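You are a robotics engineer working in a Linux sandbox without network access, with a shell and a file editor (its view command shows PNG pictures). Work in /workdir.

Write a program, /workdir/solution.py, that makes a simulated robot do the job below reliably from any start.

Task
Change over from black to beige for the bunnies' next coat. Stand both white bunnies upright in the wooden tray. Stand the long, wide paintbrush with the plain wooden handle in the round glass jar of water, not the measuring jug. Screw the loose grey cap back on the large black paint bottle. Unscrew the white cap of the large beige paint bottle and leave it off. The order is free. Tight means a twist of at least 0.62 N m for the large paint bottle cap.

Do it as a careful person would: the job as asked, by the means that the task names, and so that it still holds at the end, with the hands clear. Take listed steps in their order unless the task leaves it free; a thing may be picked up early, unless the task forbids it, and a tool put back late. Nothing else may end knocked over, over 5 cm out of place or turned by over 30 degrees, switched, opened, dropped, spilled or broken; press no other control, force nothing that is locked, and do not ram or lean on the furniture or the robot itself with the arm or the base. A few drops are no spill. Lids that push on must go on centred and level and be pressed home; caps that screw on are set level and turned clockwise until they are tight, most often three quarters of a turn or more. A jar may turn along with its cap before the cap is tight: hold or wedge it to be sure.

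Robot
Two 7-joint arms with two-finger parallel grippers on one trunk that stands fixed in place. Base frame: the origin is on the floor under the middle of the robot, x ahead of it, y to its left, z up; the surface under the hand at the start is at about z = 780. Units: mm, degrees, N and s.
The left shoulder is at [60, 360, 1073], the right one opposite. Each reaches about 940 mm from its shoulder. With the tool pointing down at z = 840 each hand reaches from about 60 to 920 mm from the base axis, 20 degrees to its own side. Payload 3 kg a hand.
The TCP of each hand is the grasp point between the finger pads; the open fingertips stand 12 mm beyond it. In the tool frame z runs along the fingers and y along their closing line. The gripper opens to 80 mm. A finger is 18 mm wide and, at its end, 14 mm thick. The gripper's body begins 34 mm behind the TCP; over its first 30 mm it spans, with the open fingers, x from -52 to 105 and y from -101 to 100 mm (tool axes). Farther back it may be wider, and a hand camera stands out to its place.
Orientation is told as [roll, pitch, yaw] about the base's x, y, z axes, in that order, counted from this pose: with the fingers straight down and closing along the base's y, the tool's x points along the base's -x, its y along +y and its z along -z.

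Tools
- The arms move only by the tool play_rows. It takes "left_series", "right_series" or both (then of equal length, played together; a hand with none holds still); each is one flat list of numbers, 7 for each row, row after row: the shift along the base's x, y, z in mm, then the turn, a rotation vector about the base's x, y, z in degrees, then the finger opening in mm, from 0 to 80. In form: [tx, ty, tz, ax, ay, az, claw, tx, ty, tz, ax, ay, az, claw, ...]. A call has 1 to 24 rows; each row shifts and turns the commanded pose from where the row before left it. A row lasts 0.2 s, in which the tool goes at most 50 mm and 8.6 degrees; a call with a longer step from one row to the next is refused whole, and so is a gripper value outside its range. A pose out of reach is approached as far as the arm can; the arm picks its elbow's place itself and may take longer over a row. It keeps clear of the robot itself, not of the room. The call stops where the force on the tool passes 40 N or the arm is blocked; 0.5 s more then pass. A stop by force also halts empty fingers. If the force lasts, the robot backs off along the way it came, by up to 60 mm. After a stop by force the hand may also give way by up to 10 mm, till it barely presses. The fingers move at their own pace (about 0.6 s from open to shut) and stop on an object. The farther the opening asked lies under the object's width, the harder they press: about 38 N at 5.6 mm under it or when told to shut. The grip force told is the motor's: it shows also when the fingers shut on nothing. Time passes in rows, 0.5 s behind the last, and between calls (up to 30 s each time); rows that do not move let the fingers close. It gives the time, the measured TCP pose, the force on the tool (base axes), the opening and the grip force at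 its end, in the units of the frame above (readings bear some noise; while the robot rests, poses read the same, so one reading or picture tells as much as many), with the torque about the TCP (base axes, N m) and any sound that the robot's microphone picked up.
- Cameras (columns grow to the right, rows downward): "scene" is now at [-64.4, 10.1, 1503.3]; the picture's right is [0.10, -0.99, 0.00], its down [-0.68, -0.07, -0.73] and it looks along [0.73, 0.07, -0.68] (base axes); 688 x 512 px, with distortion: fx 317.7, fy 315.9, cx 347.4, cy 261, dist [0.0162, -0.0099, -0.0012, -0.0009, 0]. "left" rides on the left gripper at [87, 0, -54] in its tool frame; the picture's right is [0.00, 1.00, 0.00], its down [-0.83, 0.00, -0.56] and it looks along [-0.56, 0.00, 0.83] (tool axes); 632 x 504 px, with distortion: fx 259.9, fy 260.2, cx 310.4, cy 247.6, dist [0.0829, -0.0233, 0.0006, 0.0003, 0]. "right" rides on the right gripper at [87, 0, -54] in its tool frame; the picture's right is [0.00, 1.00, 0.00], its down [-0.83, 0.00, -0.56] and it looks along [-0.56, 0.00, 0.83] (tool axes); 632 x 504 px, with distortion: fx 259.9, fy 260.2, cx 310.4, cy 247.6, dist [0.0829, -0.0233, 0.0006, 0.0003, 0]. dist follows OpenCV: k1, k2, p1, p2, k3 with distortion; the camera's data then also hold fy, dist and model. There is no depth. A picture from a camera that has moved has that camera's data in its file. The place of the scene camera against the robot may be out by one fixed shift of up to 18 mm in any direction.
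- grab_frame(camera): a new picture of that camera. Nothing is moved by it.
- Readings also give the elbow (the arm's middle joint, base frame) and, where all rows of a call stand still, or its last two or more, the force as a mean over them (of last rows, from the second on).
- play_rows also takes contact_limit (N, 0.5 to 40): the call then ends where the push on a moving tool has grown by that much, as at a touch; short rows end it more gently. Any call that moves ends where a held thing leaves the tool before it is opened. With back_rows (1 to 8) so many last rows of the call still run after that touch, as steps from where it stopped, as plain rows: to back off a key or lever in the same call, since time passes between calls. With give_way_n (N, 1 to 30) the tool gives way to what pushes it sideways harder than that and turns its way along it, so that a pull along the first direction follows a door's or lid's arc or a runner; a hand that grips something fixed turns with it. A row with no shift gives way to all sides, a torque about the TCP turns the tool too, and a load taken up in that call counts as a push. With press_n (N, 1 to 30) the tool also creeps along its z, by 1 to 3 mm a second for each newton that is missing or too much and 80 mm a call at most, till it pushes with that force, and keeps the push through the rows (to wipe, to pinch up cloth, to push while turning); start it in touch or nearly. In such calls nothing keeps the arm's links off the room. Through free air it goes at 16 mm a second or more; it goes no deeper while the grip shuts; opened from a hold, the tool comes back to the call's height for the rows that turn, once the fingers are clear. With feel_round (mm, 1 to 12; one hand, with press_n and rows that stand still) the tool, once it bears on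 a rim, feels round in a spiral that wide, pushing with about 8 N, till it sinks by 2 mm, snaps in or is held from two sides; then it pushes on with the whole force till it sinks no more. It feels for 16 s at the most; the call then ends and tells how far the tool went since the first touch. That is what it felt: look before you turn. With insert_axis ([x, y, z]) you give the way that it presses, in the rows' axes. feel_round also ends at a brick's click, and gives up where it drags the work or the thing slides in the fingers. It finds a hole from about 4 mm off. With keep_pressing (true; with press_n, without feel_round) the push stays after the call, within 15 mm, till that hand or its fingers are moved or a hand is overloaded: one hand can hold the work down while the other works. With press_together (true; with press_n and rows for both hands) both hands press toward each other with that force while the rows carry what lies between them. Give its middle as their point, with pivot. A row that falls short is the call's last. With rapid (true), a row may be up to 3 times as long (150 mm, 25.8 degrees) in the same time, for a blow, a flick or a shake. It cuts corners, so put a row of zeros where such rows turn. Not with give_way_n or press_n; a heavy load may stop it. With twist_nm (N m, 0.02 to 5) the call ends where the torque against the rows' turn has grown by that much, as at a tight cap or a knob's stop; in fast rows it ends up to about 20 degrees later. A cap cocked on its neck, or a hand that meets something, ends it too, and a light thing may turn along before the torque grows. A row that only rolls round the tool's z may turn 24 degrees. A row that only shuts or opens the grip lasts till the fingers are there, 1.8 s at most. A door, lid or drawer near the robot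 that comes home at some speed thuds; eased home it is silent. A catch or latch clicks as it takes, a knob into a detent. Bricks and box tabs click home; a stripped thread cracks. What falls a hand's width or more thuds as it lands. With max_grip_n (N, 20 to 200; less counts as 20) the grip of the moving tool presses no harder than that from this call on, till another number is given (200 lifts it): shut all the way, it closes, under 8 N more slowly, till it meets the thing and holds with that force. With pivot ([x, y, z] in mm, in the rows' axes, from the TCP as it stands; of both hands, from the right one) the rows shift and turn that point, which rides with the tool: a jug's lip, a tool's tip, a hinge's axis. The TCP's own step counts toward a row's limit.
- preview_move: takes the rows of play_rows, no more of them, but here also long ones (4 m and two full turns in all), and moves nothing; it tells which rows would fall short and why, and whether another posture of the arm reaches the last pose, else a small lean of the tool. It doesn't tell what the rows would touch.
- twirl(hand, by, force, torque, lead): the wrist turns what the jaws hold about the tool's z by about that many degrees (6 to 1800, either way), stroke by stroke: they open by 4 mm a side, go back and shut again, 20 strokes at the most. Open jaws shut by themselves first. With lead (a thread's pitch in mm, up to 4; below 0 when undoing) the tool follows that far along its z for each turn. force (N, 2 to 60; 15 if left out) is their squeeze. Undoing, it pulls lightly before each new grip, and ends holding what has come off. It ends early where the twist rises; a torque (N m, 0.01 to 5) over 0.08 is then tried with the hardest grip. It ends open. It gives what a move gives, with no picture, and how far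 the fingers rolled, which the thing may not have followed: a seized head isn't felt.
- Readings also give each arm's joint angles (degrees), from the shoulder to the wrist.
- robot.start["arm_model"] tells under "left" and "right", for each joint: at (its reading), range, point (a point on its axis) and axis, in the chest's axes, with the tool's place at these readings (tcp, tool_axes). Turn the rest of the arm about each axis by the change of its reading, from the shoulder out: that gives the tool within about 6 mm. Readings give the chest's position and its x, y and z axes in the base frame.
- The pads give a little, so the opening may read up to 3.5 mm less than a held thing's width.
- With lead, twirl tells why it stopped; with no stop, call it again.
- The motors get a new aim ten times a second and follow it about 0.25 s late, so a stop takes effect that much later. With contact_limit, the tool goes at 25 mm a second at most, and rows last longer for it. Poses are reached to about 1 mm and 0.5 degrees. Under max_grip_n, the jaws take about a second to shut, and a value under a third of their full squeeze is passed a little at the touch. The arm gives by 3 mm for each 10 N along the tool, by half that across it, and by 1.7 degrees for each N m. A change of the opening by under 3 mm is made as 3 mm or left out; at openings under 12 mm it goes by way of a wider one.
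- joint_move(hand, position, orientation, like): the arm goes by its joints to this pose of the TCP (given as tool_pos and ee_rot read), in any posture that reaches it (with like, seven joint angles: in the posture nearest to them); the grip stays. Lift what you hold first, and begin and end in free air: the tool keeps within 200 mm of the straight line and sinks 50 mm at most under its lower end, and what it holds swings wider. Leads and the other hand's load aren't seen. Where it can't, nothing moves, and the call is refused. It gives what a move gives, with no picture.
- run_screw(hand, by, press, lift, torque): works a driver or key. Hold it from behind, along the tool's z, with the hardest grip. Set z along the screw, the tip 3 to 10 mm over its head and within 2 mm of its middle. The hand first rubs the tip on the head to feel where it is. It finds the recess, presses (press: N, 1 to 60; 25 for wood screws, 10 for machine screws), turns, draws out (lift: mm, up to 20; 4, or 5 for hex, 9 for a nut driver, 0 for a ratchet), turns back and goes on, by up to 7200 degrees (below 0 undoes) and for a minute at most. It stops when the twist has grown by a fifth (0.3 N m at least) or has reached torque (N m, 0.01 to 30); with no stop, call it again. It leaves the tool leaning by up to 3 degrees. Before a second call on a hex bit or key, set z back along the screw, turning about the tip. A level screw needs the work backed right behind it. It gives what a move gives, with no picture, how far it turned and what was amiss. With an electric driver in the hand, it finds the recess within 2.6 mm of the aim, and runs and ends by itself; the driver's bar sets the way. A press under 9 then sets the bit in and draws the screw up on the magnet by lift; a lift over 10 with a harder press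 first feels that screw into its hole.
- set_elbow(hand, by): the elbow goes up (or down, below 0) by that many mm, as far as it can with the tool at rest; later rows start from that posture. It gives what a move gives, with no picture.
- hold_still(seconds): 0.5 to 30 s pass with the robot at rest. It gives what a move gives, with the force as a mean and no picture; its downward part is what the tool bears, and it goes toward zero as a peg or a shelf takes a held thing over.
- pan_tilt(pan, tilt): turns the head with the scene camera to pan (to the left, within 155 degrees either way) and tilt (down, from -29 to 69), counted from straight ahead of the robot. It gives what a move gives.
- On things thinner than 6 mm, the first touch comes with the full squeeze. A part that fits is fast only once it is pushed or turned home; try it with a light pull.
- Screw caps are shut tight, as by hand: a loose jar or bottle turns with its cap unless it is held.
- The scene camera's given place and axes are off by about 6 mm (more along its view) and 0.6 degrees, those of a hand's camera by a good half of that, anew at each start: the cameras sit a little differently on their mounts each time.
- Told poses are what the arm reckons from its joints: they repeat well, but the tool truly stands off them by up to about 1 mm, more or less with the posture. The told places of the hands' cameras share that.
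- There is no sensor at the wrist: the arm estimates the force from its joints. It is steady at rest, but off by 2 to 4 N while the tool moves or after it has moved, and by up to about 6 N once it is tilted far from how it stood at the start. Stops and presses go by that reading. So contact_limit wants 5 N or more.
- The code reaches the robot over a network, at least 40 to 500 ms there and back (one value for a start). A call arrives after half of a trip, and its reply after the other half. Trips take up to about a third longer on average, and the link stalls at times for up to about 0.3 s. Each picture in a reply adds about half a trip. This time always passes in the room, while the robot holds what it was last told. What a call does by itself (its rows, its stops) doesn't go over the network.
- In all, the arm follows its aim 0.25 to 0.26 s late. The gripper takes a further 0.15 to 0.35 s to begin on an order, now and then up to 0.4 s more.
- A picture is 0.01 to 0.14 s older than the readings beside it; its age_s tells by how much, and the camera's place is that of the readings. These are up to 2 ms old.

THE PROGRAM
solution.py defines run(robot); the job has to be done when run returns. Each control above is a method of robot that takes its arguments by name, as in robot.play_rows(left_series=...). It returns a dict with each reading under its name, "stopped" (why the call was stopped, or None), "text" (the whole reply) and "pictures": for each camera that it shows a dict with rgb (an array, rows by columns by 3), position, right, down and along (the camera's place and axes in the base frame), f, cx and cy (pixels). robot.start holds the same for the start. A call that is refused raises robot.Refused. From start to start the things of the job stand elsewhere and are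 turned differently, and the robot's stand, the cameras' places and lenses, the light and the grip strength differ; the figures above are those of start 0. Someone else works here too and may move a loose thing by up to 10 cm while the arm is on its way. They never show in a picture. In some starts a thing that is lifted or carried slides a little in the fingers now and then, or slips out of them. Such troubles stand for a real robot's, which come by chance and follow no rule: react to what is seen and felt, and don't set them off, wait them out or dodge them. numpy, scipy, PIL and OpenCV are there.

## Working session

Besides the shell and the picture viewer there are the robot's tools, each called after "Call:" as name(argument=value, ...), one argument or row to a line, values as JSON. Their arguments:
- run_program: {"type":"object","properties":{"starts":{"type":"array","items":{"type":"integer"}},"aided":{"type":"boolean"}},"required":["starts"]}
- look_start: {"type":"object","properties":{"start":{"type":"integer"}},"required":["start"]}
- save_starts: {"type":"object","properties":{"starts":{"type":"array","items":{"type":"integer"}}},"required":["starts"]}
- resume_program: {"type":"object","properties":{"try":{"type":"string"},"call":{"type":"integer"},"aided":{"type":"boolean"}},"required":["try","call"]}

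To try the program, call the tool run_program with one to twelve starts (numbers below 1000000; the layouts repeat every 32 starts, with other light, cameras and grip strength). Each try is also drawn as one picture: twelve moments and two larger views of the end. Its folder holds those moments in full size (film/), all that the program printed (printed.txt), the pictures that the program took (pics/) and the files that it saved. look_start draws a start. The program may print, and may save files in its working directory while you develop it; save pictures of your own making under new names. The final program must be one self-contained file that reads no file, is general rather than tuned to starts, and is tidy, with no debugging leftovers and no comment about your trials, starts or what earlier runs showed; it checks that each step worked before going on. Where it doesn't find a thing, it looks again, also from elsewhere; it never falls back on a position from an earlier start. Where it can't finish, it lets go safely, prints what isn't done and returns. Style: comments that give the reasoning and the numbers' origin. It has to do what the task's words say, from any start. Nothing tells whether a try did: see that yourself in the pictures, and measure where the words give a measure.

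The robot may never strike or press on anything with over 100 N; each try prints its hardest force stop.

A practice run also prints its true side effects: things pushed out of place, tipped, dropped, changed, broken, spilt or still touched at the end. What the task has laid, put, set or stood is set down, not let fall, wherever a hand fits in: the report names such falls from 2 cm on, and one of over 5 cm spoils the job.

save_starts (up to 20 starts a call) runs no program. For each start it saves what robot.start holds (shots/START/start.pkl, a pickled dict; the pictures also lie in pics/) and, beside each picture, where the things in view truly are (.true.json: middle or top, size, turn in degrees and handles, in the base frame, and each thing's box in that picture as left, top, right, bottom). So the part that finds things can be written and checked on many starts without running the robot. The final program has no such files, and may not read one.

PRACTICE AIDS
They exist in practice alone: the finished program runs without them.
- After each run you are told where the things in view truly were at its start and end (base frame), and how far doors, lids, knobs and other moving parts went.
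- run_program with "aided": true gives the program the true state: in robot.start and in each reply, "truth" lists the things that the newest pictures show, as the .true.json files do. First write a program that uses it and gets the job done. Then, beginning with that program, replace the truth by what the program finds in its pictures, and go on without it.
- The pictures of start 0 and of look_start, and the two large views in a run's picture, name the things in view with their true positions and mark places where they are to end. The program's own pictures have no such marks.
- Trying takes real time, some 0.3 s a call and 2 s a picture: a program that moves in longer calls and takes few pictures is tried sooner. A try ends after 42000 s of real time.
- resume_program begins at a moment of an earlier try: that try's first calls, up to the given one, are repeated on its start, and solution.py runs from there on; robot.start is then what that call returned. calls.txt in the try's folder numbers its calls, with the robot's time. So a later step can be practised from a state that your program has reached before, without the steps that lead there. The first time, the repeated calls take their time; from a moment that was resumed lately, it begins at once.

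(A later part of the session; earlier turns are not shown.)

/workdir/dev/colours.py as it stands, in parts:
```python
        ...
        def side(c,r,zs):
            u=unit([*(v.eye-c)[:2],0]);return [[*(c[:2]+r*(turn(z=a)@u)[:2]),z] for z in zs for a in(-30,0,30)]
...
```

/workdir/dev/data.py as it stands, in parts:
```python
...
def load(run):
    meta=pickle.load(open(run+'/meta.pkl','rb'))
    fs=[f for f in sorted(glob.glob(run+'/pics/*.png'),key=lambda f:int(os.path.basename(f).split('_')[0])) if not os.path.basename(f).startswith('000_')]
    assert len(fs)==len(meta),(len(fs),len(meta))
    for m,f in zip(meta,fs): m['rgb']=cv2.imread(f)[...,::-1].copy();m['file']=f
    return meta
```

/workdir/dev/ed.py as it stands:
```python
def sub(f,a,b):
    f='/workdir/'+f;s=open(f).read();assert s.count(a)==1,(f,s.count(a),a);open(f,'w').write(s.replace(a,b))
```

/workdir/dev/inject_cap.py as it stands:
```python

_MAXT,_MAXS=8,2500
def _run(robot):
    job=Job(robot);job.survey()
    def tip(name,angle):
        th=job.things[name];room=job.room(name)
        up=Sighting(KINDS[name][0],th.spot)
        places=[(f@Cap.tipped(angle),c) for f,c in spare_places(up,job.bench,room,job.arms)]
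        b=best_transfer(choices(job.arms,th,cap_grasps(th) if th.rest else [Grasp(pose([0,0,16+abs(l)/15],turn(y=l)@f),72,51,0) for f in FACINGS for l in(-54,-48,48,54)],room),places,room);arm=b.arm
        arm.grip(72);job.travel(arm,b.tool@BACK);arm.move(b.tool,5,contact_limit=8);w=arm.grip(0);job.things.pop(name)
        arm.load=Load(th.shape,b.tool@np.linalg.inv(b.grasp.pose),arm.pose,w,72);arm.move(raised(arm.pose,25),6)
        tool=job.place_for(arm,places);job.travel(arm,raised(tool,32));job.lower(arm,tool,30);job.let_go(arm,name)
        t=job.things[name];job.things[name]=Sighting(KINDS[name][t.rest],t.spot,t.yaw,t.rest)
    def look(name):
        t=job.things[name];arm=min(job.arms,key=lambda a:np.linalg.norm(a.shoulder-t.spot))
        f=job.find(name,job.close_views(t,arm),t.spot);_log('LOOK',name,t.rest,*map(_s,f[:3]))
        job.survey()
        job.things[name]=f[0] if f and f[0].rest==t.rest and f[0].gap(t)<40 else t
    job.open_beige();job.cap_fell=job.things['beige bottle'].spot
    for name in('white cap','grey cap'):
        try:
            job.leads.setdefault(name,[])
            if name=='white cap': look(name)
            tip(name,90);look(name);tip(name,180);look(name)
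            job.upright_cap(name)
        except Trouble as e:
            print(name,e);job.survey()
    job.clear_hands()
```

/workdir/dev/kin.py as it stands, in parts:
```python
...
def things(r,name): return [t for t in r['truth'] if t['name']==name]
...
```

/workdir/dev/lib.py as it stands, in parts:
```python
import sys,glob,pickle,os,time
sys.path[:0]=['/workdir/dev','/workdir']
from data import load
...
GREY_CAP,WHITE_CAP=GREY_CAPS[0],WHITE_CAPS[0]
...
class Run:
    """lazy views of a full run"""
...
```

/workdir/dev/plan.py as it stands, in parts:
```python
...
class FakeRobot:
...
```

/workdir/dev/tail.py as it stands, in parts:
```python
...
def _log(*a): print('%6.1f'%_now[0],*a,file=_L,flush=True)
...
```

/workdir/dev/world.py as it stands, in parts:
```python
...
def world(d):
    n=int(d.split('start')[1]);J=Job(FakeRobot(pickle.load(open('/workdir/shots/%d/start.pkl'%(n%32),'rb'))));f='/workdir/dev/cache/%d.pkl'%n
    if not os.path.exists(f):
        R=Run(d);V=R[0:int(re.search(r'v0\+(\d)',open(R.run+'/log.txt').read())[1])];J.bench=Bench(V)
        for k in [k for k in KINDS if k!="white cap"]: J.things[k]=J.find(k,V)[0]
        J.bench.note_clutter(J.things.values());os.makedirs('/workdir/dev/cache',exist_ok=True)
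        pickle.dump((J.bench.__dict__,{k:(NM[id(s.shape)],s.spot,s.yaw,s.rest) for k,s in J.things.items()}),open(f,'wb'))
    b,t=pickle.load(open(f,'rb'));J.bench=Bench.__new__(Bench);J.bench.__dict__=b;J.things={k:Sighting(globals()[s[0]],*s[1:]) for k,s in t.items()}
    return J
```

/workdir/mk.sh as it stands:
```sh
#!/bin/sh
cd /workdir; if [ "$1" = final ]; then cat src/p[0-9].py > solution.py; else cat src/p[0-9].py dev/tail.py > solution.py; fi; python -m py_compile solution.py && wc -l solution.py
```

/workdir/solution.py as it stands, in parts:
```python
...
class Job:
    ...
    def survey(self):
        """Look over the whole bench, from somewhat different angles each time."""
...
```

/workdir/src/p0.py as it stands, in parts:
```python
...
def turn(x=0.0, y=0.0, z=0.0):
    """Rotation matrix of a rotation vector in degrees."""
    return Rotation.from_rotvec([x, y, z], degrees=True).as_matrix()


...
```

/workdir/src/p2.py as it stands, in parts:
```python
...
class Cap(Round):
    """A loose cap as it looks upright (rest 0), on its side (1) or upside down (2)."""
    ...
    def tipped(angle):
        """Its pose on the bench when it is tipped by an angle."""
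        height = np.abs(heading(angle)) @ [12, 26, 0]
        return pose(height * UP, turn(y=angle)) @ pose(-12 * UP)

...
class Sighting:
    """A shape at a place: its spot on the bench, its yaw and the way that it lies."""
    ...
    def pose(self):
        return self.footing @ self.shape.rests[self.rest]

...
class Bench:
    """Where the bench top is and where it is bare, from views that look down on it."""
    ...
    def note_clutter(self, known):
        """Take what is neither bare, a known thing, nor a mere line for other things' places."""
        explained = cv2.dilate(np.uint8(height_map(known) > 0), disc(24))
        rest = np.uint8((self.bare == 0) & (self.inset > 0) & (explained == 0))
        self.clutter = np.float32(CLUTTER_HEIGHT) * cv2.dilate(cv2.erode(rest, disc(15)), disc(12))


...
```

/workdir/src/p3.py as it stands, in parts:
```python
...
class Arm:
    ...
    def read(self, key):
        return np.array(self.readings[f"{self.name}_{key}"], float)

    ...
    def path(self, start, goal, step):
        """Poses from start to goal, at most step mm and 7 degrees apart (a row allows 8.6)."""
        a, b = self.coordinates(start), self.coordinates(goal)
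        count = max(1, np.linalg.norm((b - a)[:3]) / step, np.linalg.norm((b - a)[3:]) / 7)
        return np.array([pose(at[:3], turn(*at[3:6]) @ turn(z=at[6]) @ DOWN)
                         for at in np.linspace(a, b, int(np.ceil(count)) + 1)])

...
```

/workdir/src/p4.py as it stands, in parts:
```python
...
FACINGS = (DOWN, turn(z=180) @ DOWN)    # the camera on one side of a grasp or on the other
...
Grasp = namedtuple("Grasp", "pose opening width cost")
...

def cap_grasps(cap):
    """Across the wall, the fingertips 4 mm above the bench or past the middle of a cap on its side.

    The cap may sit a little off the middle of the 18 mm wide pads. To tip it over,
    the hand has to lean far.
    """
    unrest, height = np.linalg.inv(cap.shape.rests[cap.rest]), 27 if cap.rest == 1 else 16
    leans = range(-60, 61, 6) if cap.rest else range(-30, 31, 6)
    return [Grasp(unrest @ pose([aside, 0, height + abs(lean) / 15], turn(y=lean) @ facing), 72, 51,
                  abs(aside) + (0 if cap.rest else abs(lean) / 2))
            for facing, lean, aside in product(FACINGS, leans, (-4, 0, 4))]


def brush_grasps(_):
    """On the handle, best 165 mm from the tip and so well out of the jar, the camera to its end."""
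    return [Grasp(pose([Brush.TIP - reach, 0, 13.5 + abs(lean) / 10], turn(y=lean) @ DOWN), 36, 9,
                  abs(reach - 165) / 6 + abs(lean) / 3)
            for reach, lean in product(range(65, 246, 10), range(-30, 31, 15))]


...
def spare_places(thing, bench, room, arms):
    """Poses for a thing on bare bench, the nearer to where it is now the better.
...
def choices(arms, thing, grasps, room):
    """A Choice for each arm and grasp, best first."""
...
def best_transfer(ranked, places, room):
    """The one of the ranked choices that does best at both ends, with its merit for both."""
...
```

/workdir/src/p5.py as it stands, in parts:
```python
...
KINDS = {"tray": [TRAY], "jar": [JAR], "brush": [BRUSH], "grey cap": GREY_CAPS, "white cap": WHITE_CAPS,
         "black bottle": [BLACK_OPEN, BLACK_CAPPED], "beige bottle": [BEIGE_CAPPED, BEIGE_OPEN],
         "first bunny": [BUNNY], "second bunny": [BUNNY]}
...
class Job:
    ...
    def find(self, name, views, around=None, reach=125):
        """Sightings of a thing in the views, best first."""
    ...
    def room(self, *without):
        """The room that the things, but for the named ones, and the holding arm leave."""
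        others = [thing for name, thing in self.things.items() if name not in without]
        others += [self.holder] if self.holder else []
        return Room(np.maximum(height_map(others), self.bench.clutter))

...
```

Call:
run_program(
  starts=[93,96,75],
  aided=true,
)

```text
start 93: the program crashed; ended at 433 s after 197 calls; force stops 0; side effects: beige paint/cap tipped; picture: runs/026_start93/film.png
truly, at the start (base frame, mm): bunny figurine middle [728.0, 118.0, 810.0], turned -11.0 degrees; wooden tray top [341.0, 165.0, 785.0], turned -107.0 degrees; bunny figurine middle [558.0, 208.0, 810.0], turned 172.0 degrees; wide flat paintbrush middle [535.0, -306.0, 785.0], turned 82.0 degrees; rinse jar middle [279.0, -541.0, 828.0], turned 70.0 degrees; large paint bottle middle [577.0, -98.0, 851.0], turned -112.0 degrees; large paint bottle middle [309.0, -95.0, 851.0], turned 95.0 degrees; paint cup middle [625.0, -320.0, 798.0], turned -90.0 degrees; fine paintbrush middle [753.0, -579.0, 862.0], turned 153.0 degrees; banding wheel plate middle [600.0, 445.0, 820.0], turned to 0.0 degrees (shut 0.0, open 360.0); paint cup middle [645.0, -245.0, 798.0], turned -90.0 degrees; craft dryer middle [630.0, 644.0, 809.0], turned -135.0 degrees; small paint bottle cap middle [810.0, -365.0, 865.0], turned -76.0 degrees; small paint bottle cap middle [818.0, -433.0, 865.0], turned -91.0 degrees; medium flat paintbrush middle [789.0, -566.0, 875.0], turned 23.0 degrees; wooden stir stick middle [725.0, -400.0, 781.0], turned -86.0 degrees
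truly, at the end (base frame, mm): bunny figurine middle [728.0, 118.0, 810.0], turned -11.0 degrees; wooden tray top [341.0, 165.0, 785.0], turned -107.0 degrees; bunny figurine middle [558.0, 208.0, 810.0], turned 172.0 degrees; wide flat paintbrush middle [535.0, -306.0, 785.0], turned 82.0 degrees; rinse jar middle [279.0, -541.0, 828.0], turned 70.0 degrees; large paint bottle middle [577.0, -98.0, 851.0], turned -112.0 degrees; large paint bottle middle [308.0, -92.0, 851.0], turned 105.0 degrees; banding wheel plate middle [600.0, 445.0, 820.0], turned to 0.0 degrees (shut 0.0, open 360.0); banding wheel middle [600.0, 445.0, 797.0], turned -90.0 degrees; large paint bottle cap middle [325.0, -278.0, 806.0], turned -90.0 degrees; cleaning rag middle [583.0, -637.0, 781.0], its own corners [[491.0, -558.0, 781.0], [503.0, -725.0, 781.0], [670.0, -714.0, 783.0], [658.0, -547.0, 781.0]], 100% lying open; craft dryer middle [630.0, 644.0, 809.0], turned -135.0 degrees; craft dryer switch middle [670.0, 661.0, 829.0], slid to 0.0 (shut 0.0, open 12.0); paint cup middle [625.0, -320.0, 798.0], turned -90.0 degrees; fine paintbrush middle [753.0, -579.0, 862.0], turned 153.0 degrees; large paint bottle cap middle [420.0, -200.0, 792.0], turned -90.0 degrees
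truly, parts that move: banding wheel plate turns from 0 (shut) to 360 (open) degrees: 0 at the start, 0 to 0 on the way, 0 at the end; craft dryer switch slides from 0 (shut) to 12 (open) mm: 0 at the start, 0 to 0 on the way, 0 at the end
time 433 cpu 93 pictures 36
Traceback (most recent call last):
  File "solution.py", line 1720, in run
    try: _run(robot)
         ~~~~^^^^^^^
  File "solution.py", line 1746, in _run
    tip(name,90);look(name);tip(name,180);look(name)
                            ~~~^^^^^^^^^^
  File "solution.py", line 1732, in tip
    arm.grip(72);job.travel(arm,b.tool@BACK);arm.move(b.tool,5,contact_limit=8);w=arm.grip(0);job.things.pop(name)
    ^^^^^^^^
AttributeError: 'NoneType' object has no attribute 'grip'

start 96: the program crashed; ended at 507 s after 188 calls; force stops 0; side effects: beige paint/cap tipped; picture: runs/026_start96/film.png
truly, at the start (base frame, mm): bunny figurine middle [591.0, 127.0, 810.0], turned 90.0 degrees; wooden tray top [360.0, 300.0, 785.0], turned -90.0 degrees; bunny figurine middle [650.0, 68.0, 810.0], turned 91.0 degrees; wide flat paintbrush middle [535.0, -306.0, 785.0], turned 82.0 degrees; rinse jar middle [400.0, -360.0, 828.0], turned -90.0 degrees; large paint bottle middle [577.0, -98.0, 851.0], turned -113.0 degrees; large paint bottle middle [380.0, -10.0, 851.0], turned -90.0 degrees; large paint bottle cap middle [380.0, -10.0, 919.0], turned -90.0 degrees; paint cup middle [625.0, -320.0, 798.0], turned -90.0 degrees; large paint bottle cap middle [420.0, -200.0, 792.0], turned -90.0 degrees; lower palette sheet middle [627.0, 90.0, 780.0], its own corners [[505.0, 226.0, 783.0], [518.0, -39.0, 781.0], [742.0, -41.0, 780.0], [735.0, 239.0, 786.0]], 100% lying open; paint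 cup middle [645.0, -245.0, 798.0], turned -90.0 degrees; upper palette sheet middle [631.0, 83.0, 781.0], its own corners [[504.0, 220.0, 783.0], [535.0, -64.0, 786.0], [749.0, -54.0, 785.0], [734.0, 238.0, 787.0]], 100% lying open; small paint bottle cap middle [810.0, -365.0, 865.0], turned -76.0 degrees
truly, at the end (base frame, mm): bunny figurine middle [591.0, 127.0, 810.0], turned 90.0 degrees; wooden tray top [360.0, 300.0, 785.0], turned -90.0 degrees; bunny figurine middle [650.0, 68.0, 810.0], turned 91.0 degrees; wide flat paintbrush middle [535.0, -306.0, 785.0], turned 82.0 degrees; rinse jar middle [400.0, -360.0, 828.0], turned -90.0 degrees; large paint bottle middle [577.0, -98.0, 851.0], turned -113.0 degrees; large paint bottle middle [379.0, -10.0, 851.0], turned -89.0 degrees; banding wheel plate middle [600.0, 445.0, 820.0], turned to 0.0 degrees (shut 0.0, open 360.0); wooden tray middle [360.0, 300.0, 791.0], turned -90.0 degrees; banding wheel middle [600.0, 445.0, 797.0], turned -90.0 degrees; cleaning rag middle [583.0, -637.0, 781.0], its own corners [[491.0, -558.0, 781.0], [503.0, -725.0, 781.0], [670.0, -714.0, 783.0], [658.0, -548.0, 781.0]], 100% lying open; craft dryer middle [630.0, 644.0, 809.0], turned -135.0 degrees; paint cup middle [625.0, -320.0, 798.0], turned -90.0 degrees; fine paintbrush middle [753.0, -579.0, 862.0], turned 153.0 degrees; large paint bottle cap middle [420.0, -200.0, 792.0], turned -90.0 degrees; small flat paintbrush middle [772.0, -599.0, 866.0], turned -98.0 degrees
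truly, parts that move: banding wheel plate turns from 0 (shut) to 360 (open) degrees: 0 at the start, 0 to 0 on the way, 0 at the end; craft dryer switch slides from 0 (shut) to 12 (open) mm: 0 at the start, 0 to 0 on the way, 0 at the end
time 507 cpu 94 pictures 36
Traceback (most recent call last):
  File "solution.py", line 1720, in run
    try: _run(robot)
         ~~~~^^^^^^^
  File "solution.py", line 1746, in _run
    tip(name,90);look(name);tip(name,180);look(name)
                            ~~~^^^^^^^^^^
  File "solution.py", line 1732, in tip
    arm.grip(72);job.travel(arm,b.tool@BACK);arm.move(b.tool,5,contact_limit=8);w=arm.grip(0);job.things.pop(name)
    ^^^^^^^^
AttributeError: 'NoneType' object has no attribute 'grip'

start 75: the program crashed; ended at 437 s after 188 calls; force stops 0; side effects: beige paint/cap tipped; picture: runs/026_start75/film.png
truly, at the start (base frame, mm): bunny figurine middle [840.0, 209.0, 810.0], turned 27.0 degrees; wooden tray top [497.0, 571.0, 785.0], turned 62.0 degrees; bunny figurine middle [736.0, 132.0, 810.0], turned -7.0 degrees; wide flat paintbrush middle [685.0, -206.0, 785.0], turned 82.0 degrees; rinse jar middle [566.0, -193.0, 828.0], turned -97.0 degrees; large paint bottle middle [727.0, 2.0, 851.0], turned -113.0 degrees; large paint bottle middle [513.0, -27.0, 851.0], turned 28.0 degrees; large paint bottle cap middle [513.0, -27.0, 919.0], turned 28.0 degrees; large paint bottle cap middle [570.0, -100.0, 792.0], turned -90.0 degrees
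truly, at the end (base frame, mm): bunny figurine middle [840.0, 209.0, 810.0], turned 27.0 degrees; wooden tray top [497.0, 571.0, 785.0], turned 62.0 degrees; bunny figurine middle [736.0, 132.0, 810.0], turned -7.0 degrees; wide flat paintbrush middle [685.0, -206.0, 785.0], turned 82.0 degrees; rinse jar middle [566.0, -193.0, 828.0], turned -97.0 degrees; large paint bottle middle [727.0, 2.0, 851.0], turned -113.0 degrees; large paint bottle middle [512.0, -27.0, 851.0], turned 31.0 degrees; wooden tray middle [497.0, 571.0, 791.0], turned 62.0 degrees; large paint bottle cap middle [478.0, -251.0, 806.0], turned 0.0 degrees; banding wheel plate middle [750.0, 545.0, 820.0], turned to 0.0 degrees (shut 0.0, open 360.0); cleaning rag middle [733.0, -537.0, 781.0], its own corners [[641.0, -458.0, 781.0], [653.0, -625.0, 781.0], [820.0, -614.0, 783.0], [808.0, -448.0, 781.0]], 100% lying open; banding wheel middle [750.0, 545.0, 797.0], turned -90.0 degrees
truly, parts that move: banding wheel plate turns from 0 (shut) to 360 (open) degrees: 0 at the start, 0 to 0 on the way, 0 at the end
time 437 cpu 85 pictures 36
Traceback (most recent call last):
  File "solution.py", line 1720, in run
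    try: _run(robot)
         ~~~~^^^^^^^
  File "solution.py", line 1746, in _run
    tip(name,90);look(name);tip(name,180);look(name)
                            ~~~^^^^^^^^^^
  File "solution.py", line 1732, in tip
    arm.grip(72);job.travel(arm,b.tool@BACK);arm.move(b.tool,5,contact_limit=8);w=arm.grip(0);job.things.pop(name)
    ^^^^^^^^
AttributeError: 'NoneType' object has no attribute 'grip'
```

```bash
cd /workdir && cat > /tmp/e.py <<'E'
import sys;sys.path.insert(0,'/workdir/dev')
from ed import sub
s=open('/workdir/src/p4.py').read()
a=s.index('def cap_grasps');b=s.index('def brush_grasps')
s=s[:a]+'''def cap_grasps(cap):
    """Across the wall, the fingertips 4 mm above the bench or past the middle of a cap on its side.

    The cap may sit a little off the middle of the 18 mm wide pads. To tip a fallen
    one by a quarter turn, the hand leans by half of that towards its top.
    """
    unrest, height = np.linalg.inv(cap.shape.rests[cap.rest]), 27 if cap.rest == 1 else 16
    grasps, most = [], 60 if cap.rest else 30
    for facing, lean, aside in product(FACINGS, range(-most, most + 1, 6), (-4, 0, 4)):
        tool = pose([aside, 0, height + abs(lean) / 15], turn(y=lean) @ facing)
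        cost = abs(aside - 4) / 4 + abs(lean - 48) / 12 if cap.rest else abs(aside) + abs(lean) / 2
        grasps.append(Grasp(unrest @ tool, 72, 51, cost))
    return grasps


'''+s[b:]
open('/workdir/src/p4.py','w').write(s)
sub('dev/inject_cap.py','cap_grasps(th) if th.rest else','[Grasp(np.linalg.inv(Cap.tipped(90))@pose([-5,0,29],turn(y=l)@f),72,51,0) for f in FACINGS for l in(-54,-48,-42,-36)] if th.rest else')
sub('dev/inject_cap.py','[(f@Cap.tipped(angle),c) for f,c in spare_places(up,job.bench,room,job.arms)]','[(f@Cap.tipped(a),c) for f,c in spare_places(up,job.bench,room,job.arms) for a in([90] if angle==90 else [165,155])]')
sub('dev/inject_cap.py','''places,room);arm=b.arm
''','''places,room);arm=b.arm
        if arm is None: return _log('NO TIP',name,angle)
''')
E
python /tmp/e.py; cd dev; python t10.py | grep -v "^ *[-0-9(]"; cat > t12.py <<'E'
from lib import *
from plan import FakeRobot
for n in(93,96,75):
    J=Job(FakeRobot(pickle.load(open('/workdir/shots/%d/start.pkl'%(n%32),'rb'))))
    R=Run('026_start%d'%n);V=R[28:36];J.bench=Bench(V)
    for k in KINDS:
        if k!='white cap': J.things[k]=J.find(k,V)[0]
    f=J.find('white cap',V,J.things['beige bottle'].spot,350);print(*map(S,f[:3]));th=J.things['white cap']=f[0];J.bench.note_clutter(J.things.values());room=J.room('white cap')
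    up=Sighting(WHITE_CAP,th.spot)
    places=[(f@Cap.tipped(a),c) for f,c in spare_places(up,J.bench,room,J.arms) for a in [165,155]]
    G=[Grasp(np.linalg.inv(Cap.tipped(90))@pose([-5,0,29],turn(y=l)@f),72,51,0) for f in FACINGS for l in(-54,-48,-42,-36)]
    print(best_transfer(choices(J.arms,th,G,room),places,room).merit,best_transfer(choices(J.arms,th,cap_grasps(th),room),spare_places(th,J.bench,room,J.arms),room).merit)
E
python t12.py; grep -h "LOOK" ../runs/026*/log.txt | cut -c1-200
```

```text
   right m-31 from [ 556. -295.  800.   18.   51.   -0.  -20.] to [ 546. -307.  810.   31.  -18.    0.   60.] tilt 90 r1 (7+0s)
   right m-4 from [ 552. -297.  810.  -42.   24.    0.   60.] to [ 548. -303.  802.   26.  -15.    0.   60.] tilt 12 r0 (0+2s)
   right m-4 from [ 555. -292.  810.  -24.   42.    0.   30.] to [ 548. -303.  802.   26.  -15.    0.   60.] tilt 12 r0 (0+2s)
   right m-1 from [ 550. -291.  811.  -52.  -30.    0.  120.] to [ 548. -304.  796.   26.  -15.    0.   60.] tilt 0 r0 (0+2s)
   right m-12 from [ 496. -201.  807.    2.   -6.    0.   20.] to [ 475. -200.  806.   52.   30.   -0.  -60.] tilt 24 r0 (0+8s)
   right m-35 from [ 601. -184.  798.   29.    7.   -0.  104.] to [ 570. -272.  810.  -30.  -52.    0.  150.] tilt 90 r1 (5+0s)
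   right m-4 from [ 578. -277.  810.   21.   36.   -0.  -30.] to [ 574. -277.  802.   31.  -18.    0.   60.] tilt 12 r0 (0+3s)
   right m-8 from [ 601. -184.  810.   45.   16.   -0.  -70.] to [ 525. -128.  802.   30.   -0.    0.   90.] tilt 12 r0 (0+2s)
(326.2 -278.5 y-4 r1 c0.35 e0.66) (443.0 218.8 y347 r1 c0.25 e0.56) (343.8 -107.5 y0 r1 c0.31 e0.48)
-32.81435626518984 -9.545932582859788
(279.5 345.8 y181 r1 c0.28 e0.65) (279.2 201.0 y183 r1 c0.26 e0.66) (341.8 -11.5 y171 r1 c0.33 e0.55)
-inf -77.35959941310473
(477.5 -250.5 y270 r1 c0.37 e0.93) (382.2 101.5 y3 r1 c0.33 e0.57) (615.5 -191.8 y-1 r1 c0.31 e0.43)
-inf -8.508281608580356
 258.5 LOOK white cap 0 WHITE_CAP(451 -199 780 y0 r0 c0.39 e1.03) err 0.7 0.6 WHITE_CAP(541 -52 780 y299 r1 c0.42 e0.47) err 22.9 -15.7 WHITE_CAP(574 -98 780 y194 r1 c0.30 e0.40) err 16.1 5.2
 392.4 LOOK white cap 1 WHITE_CAP(478 -252 780 y269 r1 c0.40 e0.80) err -0.0 11.2 WHITE_CAP(571 -100 780 y0 r0 c0.15 e1.05) err 0.8 0.4 WHITE_CAP(605 -174 780 y203 r1 c0.41 e0.34) err 45.6 -69.4
 257.0 LOOK white cap 0 WHITE_CAP(425 -23 780 y0 r0 c0.40 e0.92) err 0.1 -1.1 WHITE_CAP(409 -31 780 y31 r1 c0.39 e0.30) err -26.4 -15.5 WHITE_CAP(303 -49 780 y64 r1 c0.29 e0.39) err -9.4 33.6
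 393.2 LOOK white cap 1 WHITE_CAP(325 -278 780 y0 r1 c0.34 e0.88) err -11.1 -3.0 WHITE_CAP(326 -279 780 y0 r0 c0.32 e0.32) err 0.7 -1.5 WHITE_CAP(386 -176 780 y312 r1 c0.27 e0.17) err -41.6 32.9
 291.2 LOOK white cap 0 WHITE_CAP(426 75 780 y0 r0 c0.42 e0.84) err 1.3 -1.2 WHITE_CAP(427 81 780 y124 r1 c0.41 e0.33) err 8.7 -5.2 WHITE_CAP(277 73 780 y31 r1 c0.47 e0.14) err -112.0 77.1
 452.2 LOOK white cap 1 WHITE_CAP(378 -89 780 y328 r1 c0.33 e0.81) err -9.5 5.7 WHITE_CAP(352 17 780 y157 r1 c0.33 e0.47) err -61.3 -62.3 WHITE_CAP(422 -36 780 y287 r1 c0.28 e0.50) err 41.2 63.3
```

```bash
cd /workdir && python - <<'E'
import sys;sys.path.insert(0,'/workdir/dev')
from ed import sub
sub('dev/inject_cap.py','''_MAXT,_MAXS=8,2500
def _run(robot):
    job=Job(robot);job.survey()
''','''_MAXT,_MAXS=8,2500
_real=_run
def _run(robot):
    if not any(t['name']=='rinse jar' and round(t['centre'][0]) in (279,400,566) for t in robot.start['truth']): return _real(robot)
    job=Job(robot);job.survey()
''')
E
./mk.sh && cat dev/inject_cap.py >> solution.py
```

```text
1724 solution.py
```

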